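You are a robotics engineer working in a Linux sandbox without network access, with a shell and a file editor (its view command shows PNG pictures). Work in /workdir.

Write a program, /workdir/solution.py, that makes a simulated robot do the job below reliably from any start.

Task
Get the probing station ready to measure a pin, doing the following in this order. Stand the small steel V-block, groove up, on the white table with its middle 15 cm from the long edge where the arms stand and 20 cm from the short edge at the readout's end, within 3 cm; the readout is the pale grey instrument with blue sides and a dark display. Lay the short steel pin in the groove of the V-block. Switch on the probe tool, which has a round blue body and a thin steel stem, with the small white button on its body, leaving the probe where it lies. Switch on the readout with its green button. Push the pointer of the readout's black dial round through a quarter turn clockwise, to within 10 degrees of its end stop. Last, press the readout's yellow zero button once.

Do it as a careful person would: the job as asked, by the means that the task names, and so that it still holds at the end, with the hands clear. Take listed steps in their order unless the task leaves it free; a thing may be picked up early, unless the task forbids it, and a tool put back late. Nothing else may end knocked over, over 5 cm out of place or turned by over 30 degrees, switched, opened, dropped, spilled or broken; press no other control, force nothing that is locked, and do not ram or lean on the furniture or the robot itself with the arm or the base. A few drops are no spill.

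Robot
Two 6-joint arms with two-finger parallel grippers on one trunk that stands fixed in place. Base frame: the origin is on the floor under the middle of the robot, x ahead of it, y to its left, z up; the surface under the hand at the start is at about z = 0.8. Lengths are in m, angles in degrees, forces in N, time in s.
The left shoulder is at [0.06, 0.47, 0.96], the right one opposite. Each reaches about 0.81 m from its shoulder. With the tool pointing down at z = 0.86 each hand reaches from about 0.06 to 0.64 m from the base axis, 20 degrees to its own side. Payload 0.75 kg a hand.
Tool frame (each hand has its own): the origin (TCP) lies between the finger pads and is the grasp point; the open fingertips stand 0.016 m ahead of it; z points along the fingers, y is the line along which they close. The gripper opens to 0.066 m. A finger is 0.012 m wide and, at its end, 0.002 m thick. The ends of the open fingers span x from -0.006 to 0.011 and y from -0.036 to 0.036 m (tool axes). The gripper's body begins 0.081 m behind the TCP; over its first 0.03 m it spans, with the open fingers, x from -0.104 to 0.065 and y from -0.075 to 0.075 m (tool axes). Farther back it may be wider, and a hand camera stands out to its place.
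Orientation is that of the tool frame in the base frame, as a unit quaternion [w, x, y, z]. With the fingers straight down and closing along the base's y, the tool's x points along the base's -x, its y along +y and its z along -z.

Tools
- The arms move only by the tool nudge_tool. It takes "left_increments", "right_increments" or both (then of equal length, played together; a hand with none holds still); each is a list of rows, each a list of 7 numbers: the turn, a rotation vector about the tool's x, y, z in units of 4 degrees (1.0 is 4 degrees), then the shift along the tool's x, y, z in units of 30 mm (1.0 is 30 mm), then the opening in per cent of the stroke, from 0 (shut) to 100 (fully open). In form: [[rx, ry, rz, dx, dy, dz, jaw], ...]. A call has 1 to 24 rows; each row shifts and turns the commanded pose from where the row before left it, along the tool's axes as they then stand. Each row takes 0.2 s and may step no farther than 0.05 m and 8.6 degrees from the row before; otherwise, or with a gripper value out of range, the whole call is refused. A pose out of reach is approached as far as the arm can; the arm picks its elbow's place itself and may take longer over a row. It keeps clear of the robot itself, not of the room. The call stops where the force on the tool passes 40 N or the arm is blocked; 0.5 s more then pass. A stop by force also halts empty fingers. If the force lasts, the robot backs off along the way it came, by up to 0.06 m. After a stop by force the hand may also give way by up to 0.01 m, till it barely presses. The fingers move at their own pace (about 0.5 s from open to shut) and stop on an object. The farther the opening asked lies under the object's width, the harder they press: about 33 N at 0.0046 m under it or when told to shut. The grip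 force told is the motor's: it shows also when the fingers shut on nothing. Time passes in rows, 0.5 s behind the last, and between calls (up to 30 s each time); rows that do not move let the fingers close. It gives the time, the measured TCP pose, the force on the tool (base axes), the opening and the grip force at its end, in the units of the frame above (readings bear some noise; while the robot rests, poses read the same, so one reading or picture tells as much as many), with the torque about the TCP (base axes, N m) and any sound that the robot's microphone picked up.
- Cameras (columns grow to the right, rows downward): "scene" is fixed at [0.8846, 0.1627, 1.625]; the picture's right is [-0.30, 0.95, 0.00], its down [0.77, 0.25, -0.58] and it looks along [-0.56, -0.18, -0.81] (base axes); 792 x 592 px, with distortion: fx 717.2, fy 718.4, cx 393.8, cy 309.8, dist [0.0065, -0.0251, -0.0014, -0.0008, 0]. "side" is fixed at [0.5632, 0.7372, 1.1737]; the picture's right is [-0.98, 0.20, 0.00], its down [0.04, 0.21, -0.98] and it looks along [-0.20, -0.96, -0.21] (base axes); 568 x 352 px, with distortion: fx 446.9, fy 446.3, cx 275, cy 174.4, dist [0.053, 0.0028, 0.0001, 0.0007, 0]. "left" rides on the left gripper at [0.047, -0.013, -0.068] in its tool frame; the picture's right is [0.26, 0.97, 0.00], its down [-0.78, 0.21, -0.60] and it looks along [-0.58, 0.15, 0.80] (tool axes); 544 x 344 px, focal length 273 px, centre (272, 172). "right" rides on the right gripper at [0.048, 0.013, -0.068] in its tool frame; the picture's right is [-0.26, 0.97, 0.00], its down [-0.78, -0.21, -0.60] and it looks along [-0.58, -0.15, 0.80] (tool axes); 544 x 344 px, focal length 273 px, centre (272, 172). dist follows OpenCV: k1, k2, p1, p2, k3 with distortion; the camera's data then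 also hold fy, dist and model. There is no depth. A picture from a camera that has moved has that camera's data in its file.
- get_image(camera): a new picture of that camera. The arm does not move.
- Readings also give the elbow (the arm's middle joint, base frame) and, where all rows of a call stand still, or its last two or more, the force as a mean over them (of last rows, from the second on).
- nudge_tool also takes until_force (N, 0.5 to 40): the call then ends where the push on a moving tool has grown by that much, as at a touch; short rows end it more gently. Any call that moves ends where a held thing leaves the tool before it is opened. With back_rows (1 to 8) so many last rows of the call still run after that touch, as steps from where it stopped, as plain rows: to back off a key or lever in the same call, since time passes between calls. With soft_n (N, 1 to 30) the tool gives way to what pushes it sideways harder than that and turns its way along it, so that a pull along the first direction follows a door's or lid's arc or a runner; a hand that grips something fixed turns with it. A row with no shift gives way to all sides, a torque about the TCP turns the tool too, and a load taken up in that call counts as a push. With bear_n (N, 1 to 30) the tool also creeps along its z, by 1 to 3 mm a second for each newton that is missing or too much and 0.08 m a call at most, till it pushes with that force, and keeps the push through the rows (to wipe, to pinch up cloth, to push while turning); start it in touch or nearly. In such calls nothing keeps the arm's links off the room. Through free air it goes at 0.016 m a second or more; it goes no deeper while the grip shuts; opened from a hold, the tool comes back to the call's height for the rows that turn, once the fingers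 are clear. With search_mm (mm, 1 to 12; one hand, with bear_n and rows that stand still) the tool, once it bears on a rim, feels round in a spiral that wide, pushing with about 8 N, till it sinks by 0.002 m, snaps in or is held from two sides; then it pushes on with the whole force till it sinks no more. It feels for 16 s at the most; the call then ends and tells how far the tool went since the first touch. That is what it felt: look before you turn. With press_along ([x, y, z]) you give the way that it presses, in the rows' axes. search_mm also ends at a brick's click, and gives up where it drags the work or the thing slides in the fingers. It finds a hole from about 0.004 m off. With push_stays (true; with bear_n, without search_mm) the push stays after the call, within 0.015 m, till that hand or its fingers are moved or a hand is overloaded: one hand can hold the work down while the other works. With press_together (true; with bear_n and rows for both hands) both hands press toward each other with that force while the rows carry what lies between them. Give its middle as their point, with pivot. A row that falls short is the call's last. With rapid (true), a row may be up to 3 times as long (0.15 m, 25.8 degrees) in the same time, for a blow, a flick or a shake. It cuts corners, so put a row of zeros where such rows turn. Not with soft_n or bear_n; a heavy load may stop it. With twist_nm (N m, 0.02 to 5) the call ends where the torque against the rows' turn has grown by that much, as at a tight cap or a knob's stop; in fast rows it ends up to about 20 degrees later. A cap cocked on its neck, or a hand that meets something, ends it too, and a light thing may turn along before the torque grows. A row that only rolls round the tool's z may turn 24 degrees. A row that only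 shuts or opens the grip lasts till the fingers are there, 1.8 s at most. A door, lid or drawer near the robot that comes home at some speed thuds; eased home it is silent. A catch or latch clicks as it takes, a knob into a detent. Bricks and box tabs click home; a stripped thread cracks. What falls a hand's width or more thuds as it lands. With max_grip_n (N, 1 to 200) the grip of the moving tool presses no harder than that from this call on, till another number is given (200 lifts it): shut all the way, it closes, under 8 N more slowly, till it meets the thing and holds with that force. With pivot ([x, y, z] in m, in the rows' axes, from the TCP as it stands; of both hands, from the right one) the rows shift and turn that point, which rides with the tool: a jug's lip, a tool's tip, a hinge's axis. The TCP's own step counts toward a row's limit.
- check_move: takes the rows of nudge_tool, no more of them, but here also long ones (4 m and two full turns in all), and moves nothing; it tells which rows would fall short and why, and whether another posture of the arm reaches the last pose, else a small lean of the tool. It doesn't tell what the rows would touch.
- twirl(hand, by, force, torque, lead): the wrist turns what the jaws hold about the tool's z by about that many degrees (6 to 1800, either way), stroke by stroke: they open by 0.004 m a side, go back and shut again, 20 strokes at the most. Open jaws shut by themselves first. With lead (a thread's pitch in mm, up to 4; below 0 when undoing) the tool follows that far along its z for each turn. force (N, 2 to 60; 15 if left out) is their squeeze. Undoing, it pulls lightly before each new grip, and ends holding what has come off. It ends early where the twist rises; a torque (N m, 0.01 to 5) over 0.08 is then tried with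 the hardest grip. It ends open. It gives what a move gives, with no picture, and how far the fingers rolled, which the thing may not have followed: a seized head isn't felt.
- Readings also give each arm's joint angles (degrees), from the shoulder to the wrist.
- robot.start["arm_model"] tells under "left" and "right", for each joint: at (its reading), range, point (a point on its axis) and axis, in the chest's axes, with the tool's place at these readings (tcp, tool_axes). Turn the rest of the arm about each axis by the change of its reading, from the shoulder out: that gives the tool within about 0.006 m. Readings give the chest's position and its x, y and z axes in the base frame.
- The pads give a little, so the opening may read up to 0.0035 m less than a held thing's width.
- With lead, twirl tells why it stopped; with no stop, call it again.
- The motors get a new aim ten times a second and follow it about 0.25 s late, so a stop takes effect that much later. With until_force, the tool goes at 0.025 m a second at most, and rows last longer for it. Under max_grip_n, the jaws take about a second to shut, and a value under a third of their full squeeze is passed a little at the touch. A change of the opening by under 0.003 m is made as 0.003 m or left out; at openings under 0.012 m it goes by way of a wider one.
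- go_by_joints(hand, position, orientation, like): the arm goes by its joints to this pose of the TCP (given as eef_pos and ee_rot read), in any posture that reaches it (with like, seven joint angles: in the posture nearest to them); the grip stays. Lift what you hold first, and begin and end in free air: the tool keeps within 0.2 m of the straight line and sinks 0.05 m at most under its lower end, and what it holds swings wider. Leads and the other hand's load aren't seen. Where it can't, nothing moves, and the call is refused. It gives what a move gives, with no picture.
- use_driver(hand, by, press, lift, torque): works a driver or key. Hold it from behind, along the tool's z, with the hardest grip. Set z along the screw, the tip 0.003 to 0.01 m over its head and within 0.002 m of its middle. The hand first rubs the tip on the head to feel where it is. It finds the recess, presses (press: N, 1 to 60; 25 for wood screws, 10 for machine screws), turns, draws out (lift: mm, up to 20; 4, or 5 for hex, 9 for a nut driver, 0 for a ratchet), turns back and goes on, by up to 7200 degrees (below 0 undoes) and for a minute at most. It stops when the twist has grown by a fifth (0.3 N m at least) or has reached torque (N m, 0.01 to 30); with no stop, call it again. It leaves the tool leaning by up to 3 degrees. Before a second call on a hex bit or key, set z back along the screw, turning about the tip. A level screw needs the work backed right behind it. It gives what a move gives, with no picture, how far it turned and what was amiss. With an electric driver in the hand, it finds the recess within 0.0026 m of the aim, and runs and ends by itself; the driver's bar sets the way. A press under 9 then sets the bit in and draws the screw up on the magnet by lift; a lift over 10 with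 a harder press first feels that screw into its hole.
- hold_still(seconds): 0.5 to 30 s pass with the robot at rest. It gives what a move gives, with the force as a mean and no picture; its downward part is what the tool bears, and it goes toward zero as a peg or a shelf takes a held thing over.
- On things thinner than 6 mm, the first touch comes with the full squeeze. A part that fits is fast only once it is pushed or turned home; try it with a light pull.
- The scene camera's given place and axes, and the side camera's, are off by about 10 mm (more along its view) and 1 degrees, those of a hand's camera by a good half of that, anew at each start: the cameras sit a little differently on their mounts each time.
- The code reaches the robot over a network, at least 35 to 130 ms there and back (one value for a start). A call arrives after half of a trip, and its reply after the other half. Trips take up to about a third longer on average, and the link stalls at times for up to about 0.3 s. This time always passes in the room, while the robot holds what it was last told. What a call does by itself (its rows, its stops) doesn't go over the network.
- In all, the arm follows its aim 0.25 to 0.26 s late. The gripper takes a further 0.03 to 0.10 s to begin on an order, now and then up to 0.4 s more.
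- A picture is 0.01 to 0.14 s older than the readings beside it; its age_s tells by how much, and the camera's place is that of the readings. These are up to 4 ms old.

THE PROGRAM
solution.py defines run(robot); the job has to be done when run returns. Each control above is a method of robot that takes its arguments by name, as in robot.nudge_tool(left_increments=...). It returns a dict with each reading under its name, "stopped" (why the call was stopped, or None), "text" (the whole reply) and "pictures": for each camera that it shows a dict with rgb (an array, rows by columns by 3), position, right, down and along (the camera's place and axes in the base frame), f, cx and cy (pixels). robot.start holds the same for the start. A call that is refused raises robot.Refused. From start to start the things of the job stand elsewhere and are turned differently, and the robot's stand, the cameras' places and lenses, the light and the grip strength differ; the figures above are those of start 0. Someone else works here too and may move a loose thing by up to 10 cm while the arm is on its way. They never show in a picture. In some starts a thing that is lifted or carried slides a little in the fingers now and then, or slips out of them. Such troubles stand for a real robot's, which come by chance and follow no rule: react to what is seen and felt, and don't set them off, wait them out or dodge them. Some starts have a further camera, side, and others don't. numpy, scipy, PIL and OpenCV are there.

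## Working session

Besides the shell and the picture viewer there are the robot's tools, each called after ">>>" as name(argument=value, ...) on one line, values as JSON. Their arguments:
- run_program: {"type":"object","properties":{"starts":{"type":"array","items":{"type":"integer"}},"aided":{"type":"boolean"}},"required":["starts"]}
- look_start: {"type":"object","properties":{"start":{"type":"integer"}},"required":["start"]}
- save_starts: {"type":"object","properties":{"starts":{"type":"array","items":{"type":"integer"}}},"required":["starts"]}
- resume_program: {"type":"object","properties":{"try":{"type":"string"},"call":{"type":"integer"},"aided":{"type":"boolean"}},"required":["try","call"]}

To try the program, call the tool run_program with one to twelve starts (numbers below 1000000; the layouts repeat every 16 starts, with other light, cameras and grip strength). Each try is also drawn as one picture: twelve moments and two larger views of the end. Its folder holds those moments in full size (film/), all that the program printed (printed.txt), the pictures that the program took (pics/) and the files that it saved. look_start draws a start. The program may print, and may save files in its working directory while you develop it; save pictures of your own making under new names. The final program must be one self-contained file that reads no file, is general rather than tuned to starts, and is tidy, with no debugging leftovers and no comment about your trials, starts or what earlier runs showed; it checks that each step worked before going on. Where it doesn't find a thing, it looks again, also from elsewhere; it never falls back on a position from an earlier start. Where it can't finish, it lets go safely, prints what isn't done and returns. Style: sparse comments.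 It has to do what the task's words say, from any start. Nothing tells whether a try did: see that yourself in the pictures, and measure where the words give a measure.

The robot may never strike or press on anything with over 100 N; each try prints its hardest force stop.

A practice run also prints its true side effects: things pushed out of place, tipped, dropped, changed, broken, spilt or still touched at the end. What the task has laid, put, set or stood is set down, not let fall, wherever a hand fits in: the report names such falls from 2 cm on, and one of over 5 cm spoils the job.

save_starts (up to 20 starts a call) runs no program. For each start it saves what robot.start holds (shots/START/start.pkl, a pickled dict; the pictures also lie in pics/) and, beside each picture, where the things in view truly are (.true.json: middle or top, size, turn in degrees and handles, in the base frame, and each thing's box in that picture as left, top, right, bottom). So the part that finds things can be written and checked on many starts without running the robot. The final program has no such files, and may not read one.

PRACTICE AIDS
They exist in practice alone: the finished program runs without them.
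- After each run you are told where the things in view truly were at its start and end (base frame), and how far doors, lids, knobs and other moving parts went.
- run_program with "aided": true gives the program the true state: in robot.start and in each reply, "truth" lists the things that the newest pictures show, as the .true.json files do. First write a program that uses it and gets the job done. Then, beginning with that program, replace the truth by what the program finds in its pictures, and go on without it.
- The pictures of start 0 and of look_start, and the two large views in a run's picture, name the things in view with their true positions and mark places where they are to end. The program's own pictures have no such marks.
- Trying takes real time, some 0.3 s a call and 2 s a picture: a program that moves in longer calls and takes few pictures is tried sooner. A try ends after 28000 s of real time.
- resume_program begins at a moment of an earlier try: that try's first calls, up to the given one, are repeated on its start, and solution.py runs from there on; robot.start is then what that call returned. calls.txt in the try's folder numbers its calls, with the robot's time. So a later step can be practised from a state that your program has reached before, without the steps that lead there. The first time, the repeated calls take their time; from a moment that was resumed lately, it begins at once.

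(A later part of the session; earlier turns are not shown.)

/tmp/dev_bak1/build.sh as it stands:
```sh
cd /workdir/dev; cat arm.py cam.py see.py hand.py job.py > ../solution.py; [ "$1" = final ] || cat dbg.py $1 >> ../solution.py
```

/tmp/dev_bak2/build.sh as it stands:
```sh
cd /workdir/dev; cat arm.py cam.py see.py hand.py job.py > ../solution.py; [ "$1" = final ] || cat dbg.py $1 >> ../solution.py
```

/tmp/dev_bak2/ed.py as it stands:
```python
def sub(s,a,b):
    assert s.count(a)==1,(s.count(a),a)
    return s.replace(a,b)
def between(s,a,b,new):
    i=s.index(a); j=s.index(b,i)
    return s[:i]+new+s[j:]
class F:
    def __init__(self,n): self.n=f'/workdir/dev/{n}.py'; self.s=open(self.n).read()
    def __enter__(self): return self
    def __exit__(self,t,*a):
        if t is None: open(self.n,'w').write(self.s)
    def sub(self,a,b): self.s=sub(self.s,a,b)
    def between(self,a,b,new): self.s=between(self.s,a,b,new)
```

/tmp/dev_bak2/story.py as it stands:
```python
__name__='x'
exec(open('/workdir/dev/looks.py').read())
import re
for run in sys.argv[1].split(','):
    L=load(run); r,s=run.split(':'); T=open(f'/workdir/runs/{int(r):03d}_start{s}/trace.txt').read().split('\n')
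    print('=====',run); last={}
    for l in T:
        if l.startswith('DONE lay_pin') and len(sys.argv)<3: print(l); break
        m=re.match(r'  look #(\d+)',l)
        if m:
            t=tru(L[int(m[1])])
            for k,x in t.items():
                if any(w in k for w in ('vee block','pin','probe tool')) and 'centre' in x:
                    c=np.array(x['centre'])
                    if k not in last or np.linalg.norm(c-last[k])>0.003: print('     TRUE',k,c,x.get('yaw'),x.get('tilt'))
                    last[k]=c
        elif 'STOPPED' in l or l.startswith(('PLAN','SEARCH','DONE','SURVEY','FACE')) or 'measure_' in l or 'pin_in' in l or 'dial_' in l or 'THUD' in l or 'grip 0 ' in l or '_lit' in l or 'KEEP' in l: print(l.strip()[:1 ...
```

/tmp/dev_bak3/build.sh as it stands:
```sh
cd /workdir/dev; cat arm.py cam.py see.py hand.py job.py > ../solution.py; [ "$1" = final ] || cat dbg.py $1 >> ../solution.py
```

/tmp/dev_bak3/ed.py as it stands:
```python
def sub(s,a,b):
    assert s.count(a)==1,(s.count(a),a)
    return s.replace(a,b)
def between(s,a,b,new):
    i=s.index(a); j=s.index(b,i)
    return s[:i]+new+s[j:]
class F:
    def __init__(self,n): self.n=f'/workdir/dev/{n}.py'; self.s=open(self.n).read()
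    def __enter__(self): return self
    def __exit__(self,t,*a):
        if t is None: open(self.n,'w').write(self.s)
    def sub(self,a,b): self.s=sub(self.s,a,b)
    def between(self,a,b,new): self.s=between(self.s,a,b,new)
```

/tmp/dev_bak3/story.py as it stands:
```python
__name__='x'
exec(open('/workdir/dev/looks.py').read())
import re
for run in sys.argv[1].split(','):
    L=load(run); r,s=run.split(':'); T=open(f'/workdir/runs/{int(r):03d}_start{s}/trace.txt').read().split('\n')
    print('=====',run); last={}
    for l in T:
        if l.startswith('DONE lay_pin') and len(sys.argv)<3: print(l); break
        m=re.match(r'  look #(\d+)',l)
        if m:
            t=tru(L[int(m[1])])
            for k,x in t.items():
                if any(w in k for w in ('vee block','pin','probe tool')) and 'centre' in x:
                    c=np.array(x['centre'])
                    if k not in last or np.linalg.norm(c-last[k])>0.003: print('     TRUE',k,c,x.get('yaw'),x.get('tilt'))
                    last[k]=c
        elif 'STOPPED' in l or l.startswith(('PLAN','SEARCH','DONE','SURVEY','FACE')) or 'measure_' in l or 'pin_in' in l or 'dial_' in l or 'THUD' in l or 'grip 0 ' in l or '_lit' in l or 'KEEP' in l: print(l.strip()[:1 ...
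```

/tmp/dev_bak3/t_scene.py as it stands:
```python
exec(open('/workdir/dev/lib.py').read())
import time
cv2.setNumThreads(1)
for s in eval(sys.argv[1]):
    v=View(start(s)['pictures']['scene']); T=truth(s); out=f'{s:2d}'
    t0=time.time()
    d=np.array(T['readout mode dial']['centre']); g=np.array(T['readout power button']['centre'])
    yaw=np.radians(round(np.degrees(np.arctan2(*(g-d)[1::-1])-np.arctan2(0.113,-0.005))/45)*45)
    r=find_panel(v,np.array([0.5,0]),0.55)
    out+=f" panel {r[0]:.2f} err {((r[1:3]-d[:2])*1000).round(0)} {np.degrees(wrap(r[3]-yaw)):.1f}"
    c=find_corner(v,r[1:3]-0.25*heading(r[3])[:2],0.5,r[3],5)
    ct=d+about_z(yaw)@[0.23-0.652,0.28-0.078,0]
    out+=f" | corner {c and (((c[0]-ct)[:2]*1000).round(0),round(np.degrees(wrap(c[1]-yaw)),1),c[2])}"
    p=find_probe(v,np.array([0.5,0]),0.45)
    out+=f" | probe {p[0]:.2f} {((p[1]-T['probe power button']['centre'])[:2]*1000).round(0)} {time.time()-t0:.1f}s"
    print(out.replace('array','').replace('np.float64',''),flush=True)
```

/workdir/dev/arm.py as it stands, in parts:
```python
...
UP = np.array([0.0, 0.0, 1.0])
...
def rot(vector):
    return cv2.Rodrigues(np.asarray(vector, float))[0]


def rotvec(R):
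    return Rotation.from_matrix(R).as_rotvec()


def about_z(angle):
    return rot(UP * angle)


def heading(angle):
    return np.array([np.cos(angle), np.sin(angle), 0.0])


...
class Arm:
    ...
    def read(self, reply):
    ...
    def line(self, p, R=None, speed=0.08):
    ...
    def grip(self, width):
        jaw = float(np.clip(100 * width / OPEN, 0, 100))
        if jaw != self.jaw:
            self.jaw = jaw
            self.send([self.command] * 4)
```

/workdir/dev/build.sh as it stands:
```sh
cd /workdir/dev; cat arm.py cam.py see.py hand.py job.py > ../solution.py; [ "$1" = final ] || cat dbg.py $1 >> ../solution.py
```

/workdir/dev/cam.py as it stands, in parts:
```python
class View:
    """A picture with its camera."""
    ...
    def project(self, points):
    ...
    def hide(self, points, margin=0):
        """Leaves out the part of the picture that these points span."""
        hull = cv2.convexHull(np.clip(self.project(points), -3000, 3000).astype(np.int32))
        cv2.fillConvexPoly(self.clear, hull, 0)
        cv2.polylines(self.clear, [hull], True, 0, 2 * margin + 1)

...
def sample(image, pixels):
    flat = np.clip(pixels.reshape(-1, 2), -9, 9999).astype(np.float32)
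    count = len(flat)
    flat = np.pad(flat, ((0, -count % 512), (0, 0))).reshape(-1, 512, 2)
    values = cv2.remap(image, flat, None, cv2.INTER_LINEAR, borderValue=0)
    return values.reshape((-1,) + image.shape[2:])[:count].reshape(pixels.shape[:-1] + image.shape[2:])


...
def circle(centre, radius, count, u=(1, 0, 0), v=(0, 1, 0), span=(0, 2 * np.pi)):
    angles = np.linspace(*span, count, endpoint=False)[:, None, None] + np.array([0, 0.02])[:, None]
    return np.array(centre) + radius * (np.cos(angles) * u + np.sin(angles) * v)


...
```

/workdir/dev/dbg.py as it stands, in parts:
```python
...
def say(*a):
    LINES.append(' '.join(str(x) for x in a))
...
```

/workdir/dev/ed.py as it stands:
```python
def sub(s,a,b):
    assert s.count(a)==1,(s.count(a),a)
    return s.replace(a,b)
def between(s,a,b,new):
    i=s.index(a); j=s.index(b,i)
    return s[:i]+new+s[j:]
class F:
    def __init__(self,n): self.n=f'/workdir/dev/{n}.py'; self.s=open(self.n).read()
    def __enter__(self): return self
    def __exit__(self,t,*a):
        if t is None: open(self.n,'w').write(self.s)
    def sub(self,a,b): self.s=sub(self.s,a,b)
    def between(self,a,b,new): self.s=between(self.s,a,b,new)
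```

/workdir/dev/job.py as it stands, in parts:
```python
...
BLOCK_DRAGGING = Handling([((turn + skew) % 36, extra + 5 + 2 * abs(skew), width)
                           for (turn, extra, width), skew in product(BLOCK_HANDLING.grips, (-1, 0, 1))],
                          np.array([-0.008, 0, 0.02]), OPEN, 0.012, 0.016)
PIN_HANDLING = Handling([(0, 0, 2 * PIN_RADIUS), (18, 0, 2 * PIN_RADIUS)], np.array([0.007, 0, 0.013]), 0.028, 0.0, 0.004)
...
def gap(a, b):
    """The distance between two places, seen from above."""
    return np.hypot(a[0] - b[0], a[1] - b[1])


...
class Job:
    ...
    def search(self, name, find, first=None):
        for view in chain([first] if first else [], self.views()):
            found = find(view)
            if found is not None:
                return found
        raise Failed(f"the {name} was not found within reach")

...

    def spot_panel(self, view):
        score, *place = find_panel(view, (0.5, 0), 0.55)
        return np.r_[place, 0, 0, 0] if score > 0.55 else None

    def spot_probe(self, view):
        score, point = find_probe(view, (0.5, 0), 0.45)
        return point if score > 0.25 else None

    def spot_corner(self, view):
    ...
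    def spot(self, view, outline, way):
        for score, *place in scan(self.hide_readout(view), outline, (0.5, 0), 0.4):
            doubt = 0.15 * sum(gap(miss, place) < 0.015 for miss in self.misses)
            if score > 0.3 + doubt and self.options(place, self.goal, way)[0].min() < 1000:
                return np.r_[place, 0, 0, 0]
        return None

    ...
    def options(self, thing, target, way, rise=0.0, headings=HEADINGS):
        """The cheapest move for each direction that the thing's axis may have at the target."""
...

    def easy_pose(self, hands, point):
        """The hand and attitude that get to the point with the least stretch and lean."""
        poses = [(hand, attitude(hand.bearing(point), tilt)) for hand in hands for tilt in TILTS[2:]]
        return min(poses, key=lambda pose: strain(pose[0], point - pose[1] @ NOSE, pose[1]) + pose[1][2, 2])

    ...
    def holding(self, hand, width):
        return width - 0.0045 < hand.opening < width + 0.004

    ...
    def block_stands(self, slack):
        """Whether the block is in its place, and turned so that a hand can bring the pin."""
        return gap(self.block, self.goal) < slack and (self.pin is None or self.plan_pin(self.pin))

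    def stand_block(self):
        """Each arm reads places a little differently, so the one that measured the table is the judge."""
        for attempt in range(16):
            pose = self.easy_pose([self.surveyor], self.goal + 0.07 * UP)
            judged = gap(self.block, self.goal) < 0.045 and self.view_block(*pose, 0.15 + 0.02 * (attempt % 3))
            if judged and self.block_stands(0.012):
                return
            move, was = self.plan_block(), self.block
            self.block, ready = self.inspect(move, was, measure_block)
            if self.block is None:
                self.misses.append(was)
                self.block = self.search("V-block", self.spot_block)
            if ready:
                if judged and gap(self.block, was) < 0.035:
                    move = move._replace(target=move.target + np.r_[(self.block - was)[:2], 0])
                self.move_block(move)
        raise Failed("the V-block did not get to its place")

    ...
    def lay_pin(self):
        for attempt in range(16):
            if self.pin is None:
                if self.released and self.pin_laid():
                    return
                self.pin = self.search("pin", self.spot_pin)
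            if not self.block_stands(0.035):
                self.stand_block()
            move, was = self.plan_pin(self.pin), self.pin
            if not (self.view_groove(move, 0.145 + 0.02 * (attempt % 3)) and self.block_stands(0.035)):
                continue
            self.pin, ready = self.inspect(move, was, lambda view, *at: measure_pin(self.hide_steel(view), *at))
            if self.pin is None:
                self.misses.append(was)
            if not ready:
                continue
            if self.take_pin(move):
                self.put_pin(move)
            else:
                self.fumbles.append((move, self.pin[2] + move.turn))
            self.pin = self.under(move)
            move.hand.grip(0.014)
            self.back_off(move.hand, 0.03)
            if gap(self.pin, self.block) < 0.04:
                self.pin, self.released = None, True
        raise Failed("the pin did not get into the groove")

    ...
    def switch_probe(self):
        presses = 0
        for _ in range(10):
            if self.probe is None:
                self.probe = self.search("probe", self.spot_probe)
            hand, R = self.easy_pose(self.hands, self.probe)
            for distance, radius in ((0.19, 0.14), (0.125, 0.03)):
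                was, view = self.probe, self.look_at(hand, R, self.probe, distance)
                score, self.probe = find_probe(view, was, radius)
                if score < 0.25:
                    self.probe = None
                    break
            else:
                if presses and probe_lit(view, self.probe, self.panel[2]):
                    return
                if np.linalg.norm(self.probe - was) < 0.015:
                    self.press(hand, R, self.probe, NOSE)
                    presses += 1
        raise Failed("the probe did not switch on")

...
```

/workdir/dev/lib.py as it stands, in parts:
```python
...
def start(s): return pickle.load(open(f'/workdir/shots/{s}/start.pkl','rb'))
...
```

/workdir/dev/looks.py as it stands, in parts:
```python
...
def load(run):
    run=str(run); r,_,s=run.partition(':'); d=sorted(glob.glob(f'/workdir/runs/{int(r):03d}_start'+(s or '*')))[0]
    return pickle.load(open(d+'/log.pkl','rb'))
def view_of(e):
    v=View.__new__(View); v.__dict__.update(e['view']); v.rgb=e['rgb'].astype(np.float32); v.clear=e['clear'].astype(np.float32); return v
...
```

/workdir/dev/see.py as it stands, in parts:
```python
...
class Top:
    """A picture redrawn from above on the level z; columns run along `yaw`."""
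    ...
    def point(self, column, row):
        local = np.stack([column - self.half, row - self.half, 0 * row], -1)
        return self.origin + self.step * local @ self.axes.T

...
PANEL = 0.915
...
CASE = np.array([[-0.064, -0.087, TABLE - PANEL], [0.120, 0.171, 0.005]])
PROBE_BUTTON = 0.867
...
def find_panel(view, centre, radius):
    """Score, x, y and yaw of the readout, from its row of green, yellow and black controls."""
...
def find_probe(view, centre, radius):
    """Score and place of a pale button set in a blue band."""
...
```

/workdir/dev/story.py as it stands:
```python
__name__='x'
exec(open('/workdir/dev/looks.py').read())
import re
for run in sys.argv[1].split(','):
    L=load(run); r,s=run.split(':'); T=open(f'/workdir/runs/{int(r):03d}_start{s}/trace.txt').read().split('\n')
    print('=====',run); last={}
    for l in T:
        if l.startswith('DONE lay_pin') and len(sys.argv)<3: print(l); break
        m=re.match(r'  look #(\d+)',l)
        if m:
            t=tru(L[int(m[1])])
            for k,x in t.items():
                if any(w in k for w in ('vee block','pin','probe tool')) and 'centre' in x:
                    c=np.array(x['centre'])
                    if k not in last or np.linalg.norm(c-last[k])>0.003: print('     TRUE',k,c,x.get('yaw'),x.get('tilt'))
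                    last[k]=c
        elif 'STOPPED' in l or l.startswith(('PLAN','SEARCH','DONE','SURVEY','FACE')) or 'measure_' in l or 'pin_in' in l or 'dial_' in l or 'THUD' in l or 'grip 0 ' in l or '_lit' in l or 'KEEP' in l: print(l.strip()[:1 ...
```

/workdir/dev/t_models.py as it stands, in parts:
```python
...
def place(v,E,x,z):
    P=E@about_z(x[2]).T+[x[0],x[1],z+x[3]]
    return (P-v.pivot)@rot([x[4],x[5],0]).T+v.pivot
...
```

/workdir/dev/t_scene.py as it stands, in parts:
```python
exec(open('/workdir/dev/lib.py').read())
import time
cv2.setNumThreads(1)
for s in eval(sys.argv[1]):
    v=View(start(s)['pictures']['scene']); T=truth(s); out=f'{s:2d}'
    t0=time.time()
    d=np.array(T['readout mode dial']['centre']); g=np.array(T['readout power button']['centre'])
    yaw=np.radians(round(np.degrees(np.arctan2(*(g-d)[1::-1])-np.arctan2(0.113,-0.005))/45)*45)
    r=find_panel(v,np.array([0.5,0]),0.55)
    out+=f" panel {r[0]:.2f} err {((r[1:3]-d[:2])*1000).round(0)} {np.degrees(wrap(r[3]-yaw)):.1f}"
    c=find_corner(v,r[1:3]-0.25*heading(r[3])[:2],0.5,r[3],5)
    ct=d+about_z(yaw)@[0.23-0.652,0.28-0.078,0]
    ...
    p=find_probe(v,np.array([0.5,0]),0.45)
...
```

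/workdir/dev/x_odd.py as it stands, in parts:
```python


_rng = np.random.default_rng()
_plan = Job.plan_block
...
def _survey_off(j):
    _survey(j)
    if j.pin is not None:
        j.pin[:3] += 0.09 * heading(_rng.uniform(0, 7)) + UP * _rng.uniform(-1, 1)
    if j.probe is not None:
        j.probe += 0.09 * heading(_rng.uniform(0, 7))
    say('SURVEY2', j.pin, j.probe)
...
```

View /workdir/pics/a.png

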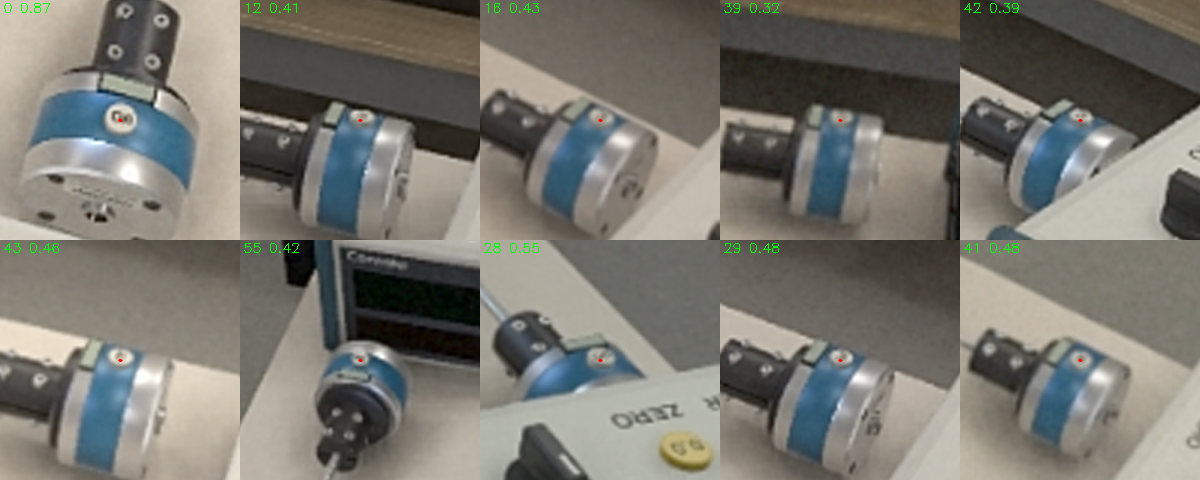

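```bash
cd /workdir && export OMP_NUM_THREADS=1 && cat > dev/t_probe.py <<'E'
__name__='x'
exec(open('/workdir/dev/looks.py').read())
def scoremap(view, centre, radius):
    top = Top(view, PROBE_BUTTON, centre, radius, 0.001 if radius > 0.1 else 0.0005)
    red, green, blue = np.moveaxis(top.log, 2, 0)
    tint = np.clip(np.minimum(blue - red, 2 * (green - red)) / 0.8, 0, 1) * (blue > -1.6)
    inside, around = top.spot(tint.astype(np.float32), 0.005, (0.007, 0.010))
    bright = np.clip(top.spot(top.light, 0.005, (0.007, 0.010))[0] / 0.5 + 2.5, 0, 1)
    # blue on opposite sides
    t=cv2.GaussianBlur(tint.astype(np.float32),(0,0),0.0015/top.step)
    best=0
    ring=[np.roll(t,np.round(0.0085/top.step*heading(a)[:2]).astype(int),(0,1)) for a in np.arange(12)*np.pi/6]
    ring=np.sort(np.array(ring),0)
    return top,(around - inside) * bright * top.clear,(ring[4]-inside)*bright*top.clear,(ring[2:8].mean(0)-inside)*bright*top.clear
for s in range(56):
    v=View(start(s)['pictures']['scene']); sc,*pl=find_panel(v,(0.5,0),0.55)
    top,*maps=scoremap(v,(0.5,0),0.45)
    p=top.points.reshape(-1,3)[maps[0].argmax()]
    near=np.linalg.norm(top.points-p,axis=2)<0.04
    corners = np.array(list(product(*CASE.T)))
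    v.hide(corners @ about_z(pl[2]).T + [*pl[:2], PANEL], 3)
    cl=cv2.erode(sample(v.clear,v.project(top.points)),np.ones((5,5)))>0.99
    print(s,'in hull' if not cl.ravel()[maps[0].argmax()] else '       ',*['| true %.2f false out %.2f in %.2f'%(m[near].max(),m[~near&cl].max(),m[~near&~cl].max()) for m in maps])
E
python3 dev/t_probe.py
```

```text
0         | true 0.87 false out 0.11 in 0.26 | true 0.77 false out 0.04 in 0.06 | true 0.78 false out 0.04 in 0.09
1         | true 0.88 false out 0.27 in 0.20 | true 0.76 false out 0.04 in 0.13 | true 0.75 false out 0.04 in 0.13
2         | true 0.87 false out 0.26 in 0.29 | true 0.75 false out 0.04 in 0.06 | true 0.75 false out 0.04 in 0.08
3         | true 0.75 false out 0.30 in 0.26 | true 0.65 false out 0.05 in 0.06 | true 0.63 false out 0.06 in 0.10
4         | true 0.88 false out 0.28 in 0.23 | true 0.78 false out 0.09 in 0.10 | true 0.75 false out 0.07 in 0.10
5         | true 0.71 false out 0.27 in 0.23 | true 0.59 false out 0.16 in 0.21 | true 0.61 false out 0.13 in 0.17
6         | true 0.63 false out 0.27 in 0.19 | true 0.59 false out 0.03 in 0.06 | true 0.57 false out 0.03 in 0.08
7         | true 0.60 false out 0.24 in 0.19 | true 0.52 false out 0.05 in 0.04 | true 0.52 false out 0.06 in 0.07
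8         | true 0.65 false out 0.27 in 0.23 | true 0.56 false out 0.04 in 0.05 | true 0.56 false out 0.05 in 0.08
9         | true 0.83 false out 0.24 in 0.26 | true 0.73 false out 0.04 in 0.10 | true 0.72 false out 0.03 in 0.10
10         | true 0.68 false out 0.27 in 0.19 | true 0.60 false out 0.05 in 0.05 | true 0.60 false out 0.05 in 0.06
11         | true 0.79 false out 0.27 in 0.20 | true 0.72 false out 0.05 in 0.05 | true 0.70 false out 0.07 in 0.06
12         | true 0.41 false out 0.27 in 0.22 | true 0.42 false out 0.04 in 0.06 | true 0.36 false out 0.04 in 0.08
13         | true 0.80 false out 0.24 in 0.27 | true 0.68 false out 0.03 in 0.10 | true 0.69 false out 0.03 in 0.11
14         | true 0.71 false out 0.22 in 0.24 | true 0.65 false out 0.04 in 0.06 | true 0.64 false out 0.05 in 0.06
15         | true 0.68 false out 0.25 in 0.31 | true 0.66 false out 0.02 in 0.05 | true 0.60 false out 0.02 in 0.08
16         | true 0.43 false out 0.27 in 0.23 | true 0.36 false out 0.05 in 0.04 | true 0.35 false out 0.04 in 0.05
17         | true 0.82 false out 0.11 in 0.33 | true 0.76 false out 0.03 in 0.16 | true 0.75 false out 0.03 in 0.16
18         | true 0.55 false out 0.26 in 0.19 | true 0.51 false out 0.04 in 0.03 | true 0.49 false out 0.04 in 0.06
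19         | true 0.88 false out 0.26 in 0.26 | true 0.75 false out 0.07 in 0.09 | true 0.77 false out 0.06 in 0.11
20         | true 0.72 false out 0.23 in 0.22 | true 0.65 false out 0.07 in 0.05 | true 0.65 false out 0.07 in 0.04
21         | true 0.70 false out 0.25 in 0.31 | true 0.66 false out 0.07 in 0.04 | true 0.62 false out 0.07 in 0.08
22         | true 0.78 false out 0.24 in 0.30 | true 0.69 false out 0.04 in 0.06 | true 0.69 false out 0.04 in 0.09
23         | true 0.71 false out 0.29 in 0.23 | true 0.60 false out 0.05 in 0.07 | true 0.60 false out 0.05 in 0.09
24         | true 0.80 false out 0.11 in 0.36 | true 0.77 false out 0.03 in 0.13 | true 0.72 false out 0.03 in 0.17
25         | true 0.87 false out 0.25 in 0.22 | true 0.75 false out 0.04 in 0.09 | true 0.75 false out 0.03 in 0.09
26         | true 0.72 false out 0.28 in 0.21 | true 0.60 false out 0.05 in 0.06 | true 0.61 false out 0.07 in 0.09
27         | true 0.89 false out 0.25 in 0.23 | true 0.77 false out 0.06 in 0.07 | true 0.76 false out 0.08 in 0.09
28 in hull | true 0.55 false out 0.19 in 0.33 | true 0.51 false out 0.16 in 0.05 | true 0.47 false out 0.14 in 0.04
29         | true 0.48 false out 0.27 in 0.20 | true 0.49 false out 0.06 in 0.04 | true 0.45 false out 0.04 in 0.07
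30         | true 0.51 false out 0.27 in 0.18 | true 0.44 false out 0.09 in 0.03 | true 0.44 false out 0.07 in 0.06
31         | true 0.85 false out 0.27 in 0.25 | true 0.72 false out 0.04 in 0.11 | true 0.72 false out 0.06 in 0.11
32         | true 0.81 false out 0.25 in 0.33 | true 0.76 false out 0.02 in 0.12 | true 0.72 false out 0.03 in 0.16
33         | true 0.89 false out 0.26 in 0.26 | true 0.78 false out 0.05 in 0.06 | true 0.78 false out 0.03 in 0.08
34         | true 0.77 false out 0.30 in 0.22 | true 0.64 false out 0.05 in 0.07 | true 0.65 false out 0.05 in 0.10
35         | true 0.90 false out 0.25 in 0.33 | true 0.78 false out 0.06 in 0.08 | true 0.79 false out 0.07 in 0.11
36         | true 0.76 false out 0.30 in 0.22 | true 0.63 false out 0.05 in 0.08 | true 0.65 false out 0.06 in 0.10
37         | true 0.67 false out 0.26 in 0.26 | true 0.55 false out 0.05 in 0.26 | true 0.56 false out 0.07 in 0.22
38         | true 0.80 false out 0.27 in 0.32 | true 0.67 false out 0.09 in 0.05 | true 0.68 false out 0.07 in 0.06
39         | true 0.32 false out 0.25 in 0.19 | true 0.27 false out 0.05 in 0.04 | true 0.28 false out 0.15 in 0.04
40         | true 0.70 false out 0.29 in 0.21 | true 0.58 false out 0.05 in 0.07 | true 0.59 false out 0.06 in 0.09
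41         | true 0.48 false out 0.26 in 0.17 | true 0.37 false out 0.06 in 0.03 | true 0.39 false out 0.05 in 0.03
42         | true 0.39 false out 0.25 in 0.24 | true 0.38 false out 0.05 in 0.06 | true 0.34 false out 0.05 in 0.05
43         | true 0.46 false out 0.27 in 0.18 | true 0.45 false out 0.03 in 0.02 | true 0.42 false out 0.04 in 0.06
44         | true 0.87 false out 0.25 in 0.21 | true 0.73 false out 0.05 in 0.04 | true 0.75 false out 0.03 in 0.08
45         | true 0.84 false out 0.24 in 0.27 | true 0.73 false out 0.04 in 0.08 | true 0.74 false out 0.03 in 0.08
46         | true 0.82 false out 0.23 in 0.25 | true 0.72 false out 0.02 in 0.07 | true 0.72 false out 0.02 in 0.07
47         | true 0.77 false out 0.27 in 0.18 | true 0.69 false out 0.06 in 0.04 | true 0.68 false out 0.07 in 0.05
48         | true 0.86 false out 0.24 in 0.23 | true 0.76 false out 0.04 in 0.07 | true 0.77 false out 0.04 in 0.08
49         | true 0.79 false out 0.28 in 0.20 | true 0.70 false out 0.05 in 0.06 | true 0.70 false out 0.07 in 0.07
50         | true 0.60 false out 0.29 in 0.29 | true 0.50 false out 0.05 in 0.04 | true 0.51 false out 0.05 in 0.07
51         | true 0.68 false out 0.29 in 0.21 | true 0.61 false out 0.07 in 0.06 | true 0.60 false out 0.07 in 0.09
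52         | true 0.87 false out 0.18 in 0.25 | true 0.76 false out 0.05 in 0.08 | true 0.77 false out 0.04 in 0.09
53         | true 0.76 false out 0.22 in 0.23 | true 0.68 false out 0.03 in 0.07 | true 0.68 false out 0.04 in 0.07
54         | true 0.74 false out 0.24 in 0.30 | true 0.63 false out 0.06 in 0.05 | true 0.64 false out 0.09 in 0.09
55 in hull | true 0.42 false out 0.23 in 0.21 | true 0.37 false out 0.09 in 0.08 | true 0.32 false out 0.08 in 0.08
```

```bash
cd /workdir && export OMP_NUM_THREADS=1 && python3 - <<'E'
exec(open('/workdir/dev/ed.py').read())
with F('see') as f:
    f.between('''    tint = np.clip(np.minimum(blue - red''','''def find_corner''','''    tint = (np.clip(np.minimum(blue - red, 2 * (green - red)) / 0.8, 0, 1) * (blue > -1.6)).astype(np.float32)
    inside, around = top.spot(tint, 0.005, (0.007, 0.010))
    bright = np.clip(top.spot(top.light, 0.005, (0.007, 0.010))[0] / 0.5 + 2.5, 0, 1) * top.clear
    tint = cv2.GaussianBlur(tint, (0, 0), 0.0015 / top.step)
    shifts = circle([0, 0, 0], 0.0085 / top.step, 12)[:, 0, :2].round().astype(int)
    mostly = np.sort([np.roll(tint, shift, (0, 1)) for shift in shifts], 0)[2:8].mean(0)
    score = np.maximum(mostly - inside, 0) * bright
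    row, column = np.unravel_index((score * (around - inside)).argmax(), score.shape)
    return score[row, column], top.point(column, row)


''')
E
cat > dev/t_probe2.py <<'E'
__name__='x'
exec(open('/workdir/dev/looks.py').read())
out=[]
for d in sorted(glob.glob('/workdir/runs/02[0-4]_start*')):
    L=pickle.load(open(d+'/log.pkl','rb'))
    for i,e in enumerate(L):
        for name,a,r in e.get('calls',[]):
            if name=='find_probe' and a[1]<0.2:
                s,p=find_probe(view_of(e),*a)
                out.append((round(float(s),2),round(float(r[0]),2),round(float(np.linalg.norm(p-r[1])*1e3),1),a[1],d.split('/')[-1],i))
out.sort()
print(len(out)); print(*out[:24],sep='\n'); print(sorted(o[2] for o in out if o[0]>0.45 and o[3]<0.1)[-10:])
E
python3 dev/t_probe2.py; python3 dev/t_scene.py 'range(56)' | sed 's/.*| probe//' | tr '\n' ';'
```

```text
132
(0.09, 0.25, 1.4, 0.14, '024_start3', 13)
(0.11, 0.26, 0.0, 0.14, '024_start3', 17)
(0.13, 0.27, 0.0, 0.14, '024_start3', 15)
(0.14, 0.26, 24.4, 0.14, '024_start3', 19)
(0.16, 0.28, 0.0, 0.03, '024_start3', 18)
(0.19, 0.26, 49.5, 0.03, '024_start3', 20)
(0.2, 0.46, 2.5, 0.03, '024_start3', 16)
(0.23, 0.49, 1.1, 0.03, '024_start3', 14)
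(0.52, 0.59, 1.4, 0.14, '024_start5', 13)
(0.64, 0.78, 0.0, 0.14, '024_start2', 13)
(0.65, 0.71, 1.0, 0.14, '024_start8', 13)
(0.67, 0.72, 0.0, 0.14, '024_start12', 17)
(0.67, 0.73, 0.0, 0.14, '022_start73', 14)
(0.67, 0.74, 1.0, 0.14, '020_start35', 11)
(0.67, 0.75, 0.0, 0.14, '020_start35', 13)
(0.68, 0.76, 0.0, 0.14, '021_start35', 14)
(0.69, 0.75, 0.0, 0.14, '021_start35', 12)
(0.69, 0.76, 0.0, 0.14, '024_start12', 19)
(0.7, 0.77, 0.0, 0.14, '021_start45', 9)
(0.7, 0.77, 0.0, 0.14, '022_start54', 9)
(0.7, 0.77, 0.0, 0.14, '022_start54', 11)
(0.7, 0.77, 0.0, 0.14, '022_start73', 16)
(0.7, 0.77, 1.0, 0.14, '022_start58', 11)
(0.7, 0.78, 0.0, 0.14, '020_start25', 8)
[0.5, 0.5, 0.5, 0.5, 0.5, 0.5, 0.5, 0.5, 0.7, 0.7]
 0.78 [  7. -12.] 1.2s; 0.75 [17.  8.] 1.1s; 0.75 [ -9. -15.] 1.0s; 0.62 [-14.  -4.] 1.0s; 0.75 [ -9. -19.] 1.0s; 0.61 [-12.   2.] 1.0s; 0.57 [-20.   2.] 1.0s; 0.52 [-2.  7.] 1.0s; 0.56 [-4. -7.] 1.1s; 0.71 [-8.  0.] 1.0s; 0.60 [-5. 15.] 1.0s; 0.70 [3. 4.] 1.0s; 0.36 [ 13. -29.] 1.0s; 0.69 [-17.   1.] 1.0s; 0.64 [-16.   9.] 1.0s; 0.60 [ 5. 12.] 1.0s; 0.35 [-14.  13.] 1.0s; 0.75 [ 7. 10.] 1.0s; 0.49 [14. -7.] 1.0s; 0.77 [11. 11.] 1.0s; 0.65 [ 5. 18.] 1.0s; 0.62 [-16.   0.] 1.0s; 0.69 [ 15. -20.] 1.0s; 0.60 [  2. -12.] 1.0s; 0.72 [3. 7.] 1.0s; 0.74 [ -2. -11.] 1.0s; 0.61 [ -9. -10.] 1.0s; 0.76 [-13.  10.] 1.0s; 0.47 [ 18. -12.] 1.0s; 0.45 [-15.   7.] 1.0s; 0.44 [ 23. -15.] 1.0s; 0.72 [3. 2.] 1.0s; 0.72 [-6. 17.] 1.1s; 0.78 [ 7. -1.] 1.0s; 0.65 [-5. 25.] 1.0s; 0.79 [ -7. -22.] 1.0s; 0.65 [-29.  16.] 1.0s; 0.56 [-4. -7.] 1.0s; 0.68 [15.  6.] 1.0s; 0.28 [-1. -5.] 1.0s; 0.59 [5. 1.] 1.0s; 0.39 [ -7. -14.] 1.0s; 0.34 [-23.  13.] 1.0s; 0.42 [-11. -15.] 1.0s; 0.75 [14.  3.] 1.0s; 0.74 [-8. -4.] 1.0s; 0.72 [  5. -17.] 1.0s; 0.68 [13.  6.] 1.0s; 0.77 [-22.  -2.] 1.0s;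 0.70 [-2. 14.] 1.1s; 0.51 [ 14. -26.] 1.0s; 0.60 [  0. -32.] 1.0s; 0.77 [-7.  1.] 1.0s; 0.68 [-1.  8.] 1.0s; 0.63 [ 8. -7.] 1.0s; 0.32 [ 4. -6.] 1.1s;
```

```bash
cd /workdir && export OMP_NUM_THREADS=1 && python3 - <<'E'
exec(open('/workdir/dev/ed.py').read())
with F('job') as f:
    f.sub("""        return point if score > 0.25 else None
""","""        return point if score > 0.2 + self.doubt(point) else None
""")
    f.sub("""    def spot_panel(self, view):""","""    def doubt(self, place):
        \"\"\"Grows each time that a close look finds nothing at the place.\"\"\"
        return 0.15 * sum(gap(miss, place) < 0.015 for miss in self.misses)

    def spot_panel(self, view):""")
    f.sub("""            doubt = 0.15 * sum(gap(miss, place) < 0.015 for miss in self.misses)
            if score > 0.3 + doubt and self.options(place, self.goal, way)[0].min() < 1000:""","""            if score > 0.3 + self.doubt(place) and self.reachable(place, way):""")
    f.sub("""    def easy_pose(self, hands, point):""","""    def reachable(self, thing, way):
        return thing is not None and self.options(thing, self.goal, way)[0].min() < 1000

    def easy_pose(self, hands, point):""")
    f.sub("""            if self.block is None:
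                self.misses.append(was)
                self.block = self.search("V-block", self.spot_block)
            if ready:
""","""            if not (ready or self.reachable(self.block, BLOCK_DRAGGING)):
                self.misses.append(was)
                self.block = self.search("V-block", self.spot_block)
            if ready:
""")
    f.sub("""            if self.pin is None:
                self.misses.append(was)
            if not ready:
                continue
""","""            if not ready:
                if not self.reachable(self.pin, PIN_HANDLING):
                    self.misses.append(was)
                    self.pin = None
                continue
""")
    f.sub("""                if score < 0.25:
                    self.probe = None
""","""                if score < 0.42:
                    self.misses.append(was)
                    self.probe = None
""")
s=open('/workdir/dev/x_odd.py').read()
s=s.replace("""    if j.pin is not None:
        j.pin[:3] += 0.09 * heading(_rng.uniform(0, 7)) + UP * _rng.uniform(-1, 1)
""","""    while j.pin is not None:
        pin = j.pin + np.r_[0.09 * heading(_rng.uniform(0, 7)) + UP * _rng.uniform(-1, 1), 0, 0, 0]
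        if j.reachable(pin, PIN_HANDLING):
            j.pin = pin
            break
""")
open('/workdir/dev/x_odd.py','w').write(s)
E
grep -h STOPPED runs/*/trace.txt | sed 's/row [0-9]*//' | cut -c1-140 | sort | uniq -c; grep -l THUD runs/*/trace.txt; python3 dev/story.py 22:73 all | cut -c1-150 | head -50
```

```text
      9       STOPPED left stopped in  (left hand): the force on the tool passed its limit at 40 N (the readings are from after the stop); the comma
      2       STOPPED left stopped in  (left hand): the held thing left the tool; the commanded pose is now the measured one
      7       STOPPED right stopped in  (right hand): the force on the tool passed its limit at 40 N (the readings are from after the stop); the com
      1       STOPPED right stopped in  (right hand): the held thing left the tool; the commanded pose is now the measured one
===== 22:73
SEARCH readout [ 0.64    0.074  -0.0262  0.      0.      0.    ]
SEARCH table's edge (array([0.2226, 0.2755, 0.8   ]), np.float64(0.0), True)
     TRUE vee block [ 0.498 -0.091  0.816] 155.0 0
     TRUE steel dowel pin [ 0.32  -0.05   0.804] -90.0 90
     TRUE probe tool [0.452 0.19  0.832] -90.0 90
SEARCH V-block [ 0.488  -0.0696  1.1781  0.      0.      0.    ]
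SURVEY goal [0.3731 0.0949 0.8   ] shift [0.0005 0.0193 0.    ] block [488.  -69.6  67.5   0.    0.    0. ] pin [308.  -28.8   0.    0.    0.    0. ] 
PLAN right tilt 36 turn 0 heading 70 to [0.373 0.095] cost 2.8
measure_block #1 [499.3 -92.6  63.3  -1.1   0.6   1.1] share 0.85
measure_block #2 [498.  -90.6  62.9  -0.6  -0.2   1.5] share 0.88
grip 0 -> 0.0398
     TRUE vee block [0.378 0.094 0.816] 161.0 0
measure_block #3 [381.1 100.1  75.   -3.    1.1   3.3] share 0.78
PLAN left tilt 8 turn 0 heading 255 to [0.381 0.1  ] cost 1.5
DONE stand_block t=76.6
PLAN left tilt 8 turn 0 heading 255 to [0.381 0.1  ] cost 1.5
PLAN left tilt 8 turn 0 heading 255 to [0.381 0.1  ] cost 1.5
measure_block #4 [380.4  99.8  74.8   0.8   2.2   3.4] share 0.75
PLAN left tilt 8 turn 0 heading 255 to [0.38 0.1 ] cost 1.5
measure_pin #5 [318.8 -43.2   0.    0.    0.    0. ] [ 0.56 -0.01]
measure_pin #6 [322.4 -45.6   0.    0.    0.    0. ] [0.52 0.01]
grip 0 -> 0.0063
     TRUE steel dowel pin [0.383 0.107 0.853] -22.0 88
remeasure_block #7 [381.3  98.5  75.1  -2.8   1.4   2.6] share 0.65
PLAN left tilt 8 turn 180 heading 255 to [0.381 0.098] cost 0.4
     TRUE vee block [0.381 0.093 0.816] 160.0 0
     TRUE steel dowel pin [0.381 0.093 0.823] -20.0 90
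measure_block #8 [382.6  98.1  73.3  -1.7   0.1   2.6] share 0.70
pin_in_groove #8 True 0.22
DONE lay_pin t=134.9
KEEP [[0.4177 0.3659 0.1141 1.1781]] [[-0.0072  0.0192]]
measure_block #9 [383.3 104.3  72.9   0.7  -0.    6.1] share 0.69
PLAN left tilt 8 turn 180 heading 310 to [0.373 0.095] cost 0.3
measure_block #10 [382.3  99.4  73.1  -5.5  -2.3   1.2] share 0.68
measure_block #11 [381.9  98.   73.7  -1.5  -0.1   1.8] share 0.73
grip 0 -> 0.0398
     TRUE vee block [0.373 0.081 0.816] -143.0 0
     TRUE steel dowel pin [0.372 0.081 0.823] 37.0 90
measure_block #12 [375.6  87.5 130.3  -3.2   0.3   3.2] share 0.83
DONE stand_block t=206.7
PLAN left tilt 8 turn 180 heading 310 to [0.376 0.087] cost 0.1
measure_block #13 [373.7  85.6 130.4  -2.5   1.2   2.4] share 0.84
pin_in_groove #13 True 0.20
DONE lay_pin t=211.4
DONE keep_block t=211.4
grip 0 -> 0.0
probe_lit #17 True 0.050
DONE switch_probe t=236.1
FACE left tilt 54 heading -15 y-up -0.11
```

```bash
cd /workdir && export OMP_NUM_THREADS=1 && python3 - <<'E'
exec(open('/workdir/dev/ed.py').read())
with F('job') as f:
    f.sub("    def stand_block(self):","    def stand_block(self, slack=0.012):")
    f.sub("self.block_stands(0.012)","self.block_stands(slack)")
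    f.sub("""                return
        self.stand_block()
        self.lay_pin()""","""                return
        self.stand_block(0.018)
        self.lay_pin()""")
E
for f in $(grep -l "held thing left" runs/*/trace.txt); do echo == $f; grep -B6 -A8 "held thing left" $f | cut -c1-170; done
```

```text
== runs/016_start2/trace.txt
  look #2 left t=27.3 mount [ 2.3 -0.4 -4.2] 0.96
    measure_block #2 [493.7  19.4  82.9   1.    2.2  -1. ] share 0.77
      line l [0.494 0.019 0.858] err [-0.3 -0.1 -0.9] q [ 54.  46.  64. -35.  49.  65.] F [-13.  16.   0.] op 0.066
      line l [0.494 0.019 0.826] err [-0.4  0.5 -2.1] q [ 54.  49.  65. -37.  45.  69.] F [ 1. -4.  4.] op 0.066
      line l [0.494 0.019 0.826] err [ 0.1  0.4 -2. ] q [ 54.  49.  65. -37.  46.  69.] F [-11.  16.   2.] op 0.066
      grip 0 -> 0.05
      STOPPED left stopped in row 5 (left hand): the held thing left the tool; the commanded pose is now the measured one
      line l [0.494 0.02  0.851] err [0.6 0.2 1. ] q [ 54.  47.  64. -35.  48.  66.] F [ 1.  1. -2.] op 0.0
      grip 0.066 -> 0.0658
      line l [0.494 0.02  0.887] err [-0.1 -0.4 -0.1] q [ 54.  44.  62. -33.  52.  63.] F [ 1. -0. -8.] op 0.0658
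      grip 0.066 -> 0.0658
      line l [0.471 0.026 0.868] err [ 0.5 -0.3  0.1] q [ 56.  42.  71. -36.  48.  69.] F [ 12. -18.  -5.] op 0.0658
  look #3 left t=41.7 mount [ 2.3 -0.4 -4.2] 0.96
    measure_block #3 [491.1  21.   84.1   1.4   2.6  -1.1] share 0.82
PLAN left tilt 36 turn 270 heading 350 to [0.384 0.081] cost 6.4
== runs/016_start7/trace.txt
      line r [ 0.649 -0.061  0.851] err [ -4.7  -2.4 -21.4] q [ 30.  61.  46.  31.  34. -43.] F [ 2.  2. -1.] op 0.0395
      STOPPED right stopped in row 4 (right hand): the force on the tool passed its limit at 40 N (the readings are from after the stop); the commanded pose is now the me
      line r [ 0.649 -0.061  0.851] err [ -6.4  -3.2 -25.6] q [ 30.  61.  47.  32.  34. -43.] F [16.  8. -2.] op 0.0395
      line r [ 0.649 -0.061  0.851] err [ -2.5  -2.  -17.6] q [ 30.  61.  46.  31.  34. -42.] F [  3.   2. -15.] op 0.0395
      STOPPED right stopped in row 18 (right hand): the force on the tool passed its limit at 40 N (the readings are from after the stop); the commanded pose is now the m
      line r [0.499 0.041 0.851] err [  5.8 -12.9 -26.7] q [48. 49. 70.  7. 16. -8.] F [ 2.  1. -2.] op 0.0395
      STOPPED right stopped in row 5 (right hand): the held thing left the tool; the commanded pose is now the measured one
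      line r [0.499 0.041 0.851] err [0.1 0.3 1.5] q [49. 47. 71.  4. 15. -5.] F [-5. -3. -1.] op 0.0
      grip 0.066 -> 0.0661
      line r [0.498 0.042 0.888] err [-0.4 -0.7  1. ] q [49. 43. 70.  4. 19. -4.] F [ 1.  1. -8.] op 0.0661
      grip 0.066 -> 0.0661
      line r [0.472 0.009 0.859] err [ 1.3 -0.8  1.4] q [ 49.  38.  85.  12.   9. -13.] F [14. 13. -7.] op 0.0661
  look #3 right t=58.3 mount [-5.6 -4.   1.6] 1.00
    measure_block #3 [502.7  33.   47.    0.8   0.5   0.6] share 0.83
PLAN right tilt 40 turn 0 heading 47 to [0.503 0.033] cost 21.7
== runs/017_start3/trace.txt
      line l [ 0.326 -0.054  0.82 ] err [-1.6  0.6 -1.8] q [ 67.  54.  51. -11.  71.  66.] F [-3. 10.  4.] op 0.0281
      line l [ 0.326 -0.054  0.817] err [-0.5 -1.2 -2. ] q [ 67.  54.  51. -11.  70.  66.] F [  4. -11.   4.] op 0.0281
      line l [ 0.326 -0.054  0.814] err [-0.4 -1.1  0.7] q [ 67.  54.  51. -11.  70.  66.] F [-0. -0.  6.] op 0.0281
      line l [ 0.326 -0.054  0.811] err [-0.3 -1.3  3.7] q [ 67.  54.  51. -11.  70.  66.] F [ 3. -9. 12.] op 0.0284
      line l [ 0.326 -0.054  0.808] err [-0.4 -1.4  6.7] q [ 67.  54.  50. -11.  70.  66.] F [-10.  19.  11.] op 0.0284
      grip 0 -> 0.0058
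      STOPPED left stopped in row 3 (left hand): the held thing left the tool; the commanded pose is now the measured one
      line l [ 0.327 -0.058  0.861] err [  0.8   0.2 -23.7] q [ 67.  53.  48. -11.  73.  66.] F [-9. 21. -3.] op 0.0
      grip 0.014 -> 0.0139
      line l [ 0.328 -0.059  0.867] err [ 0.4 -0.6  0.4] q [ 67.  52.  44. -11.  78.  65.] F [ 3. -6. -7.] op 0.0139
PLAN left tilt 16 turn 0 heading 311 to [0.373 0.087] cost 4.1
PLAN left tilt 16 turn 0 heading 311 to [0.373 0.087] cost 4.1
      grip 0.066 -> 0.066
      line l [ 0.292 -0.058  0.901] err [ 0.8 -1.9  1.2] q [ 71.  46.  51. -15.  78.  71.] F [ 12. -30.  -0.] op 0.066
  look #29 left t=450.8 mount [ 0.3  0.5 -1. ] 1.00
```

```bash
cd /workdir && cat > dev/x_slip.py <<'E'


_rng = np.random.default_rng()
_carry = Job.carry
_count = {}
def _slip(j, hand, p, R, width, within=0.01):
    kind = 'pin' if width < 0.02 else 'block'
    if kind not in _count and gap(p, hand.p) > 0.05:
        _count[kind] = 1
        s = _rng.uniform(0.65, 1.0) if kind == 'pin' else _rng.uniform(0.2, 1.0)
        hand.line(hand.p + s * (p - hand.p), hand.R @ rot(s * rotvec(hand.R.T @ R)), 0.06)
        say('PLAN SLIP', kind, round(s, 2))
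        hand.grip(width + 0.012)
        if kind == 'block':
            hand.line(hand.p + 0.03 * UP)
        hand.grip(0)
        return j.holding(hand, width)
    return _carry(j, hand, p, R, width, within)
Job.carry = _slip
E
sh dev/build.sh x_slip.py
```

```text
(no output)
```

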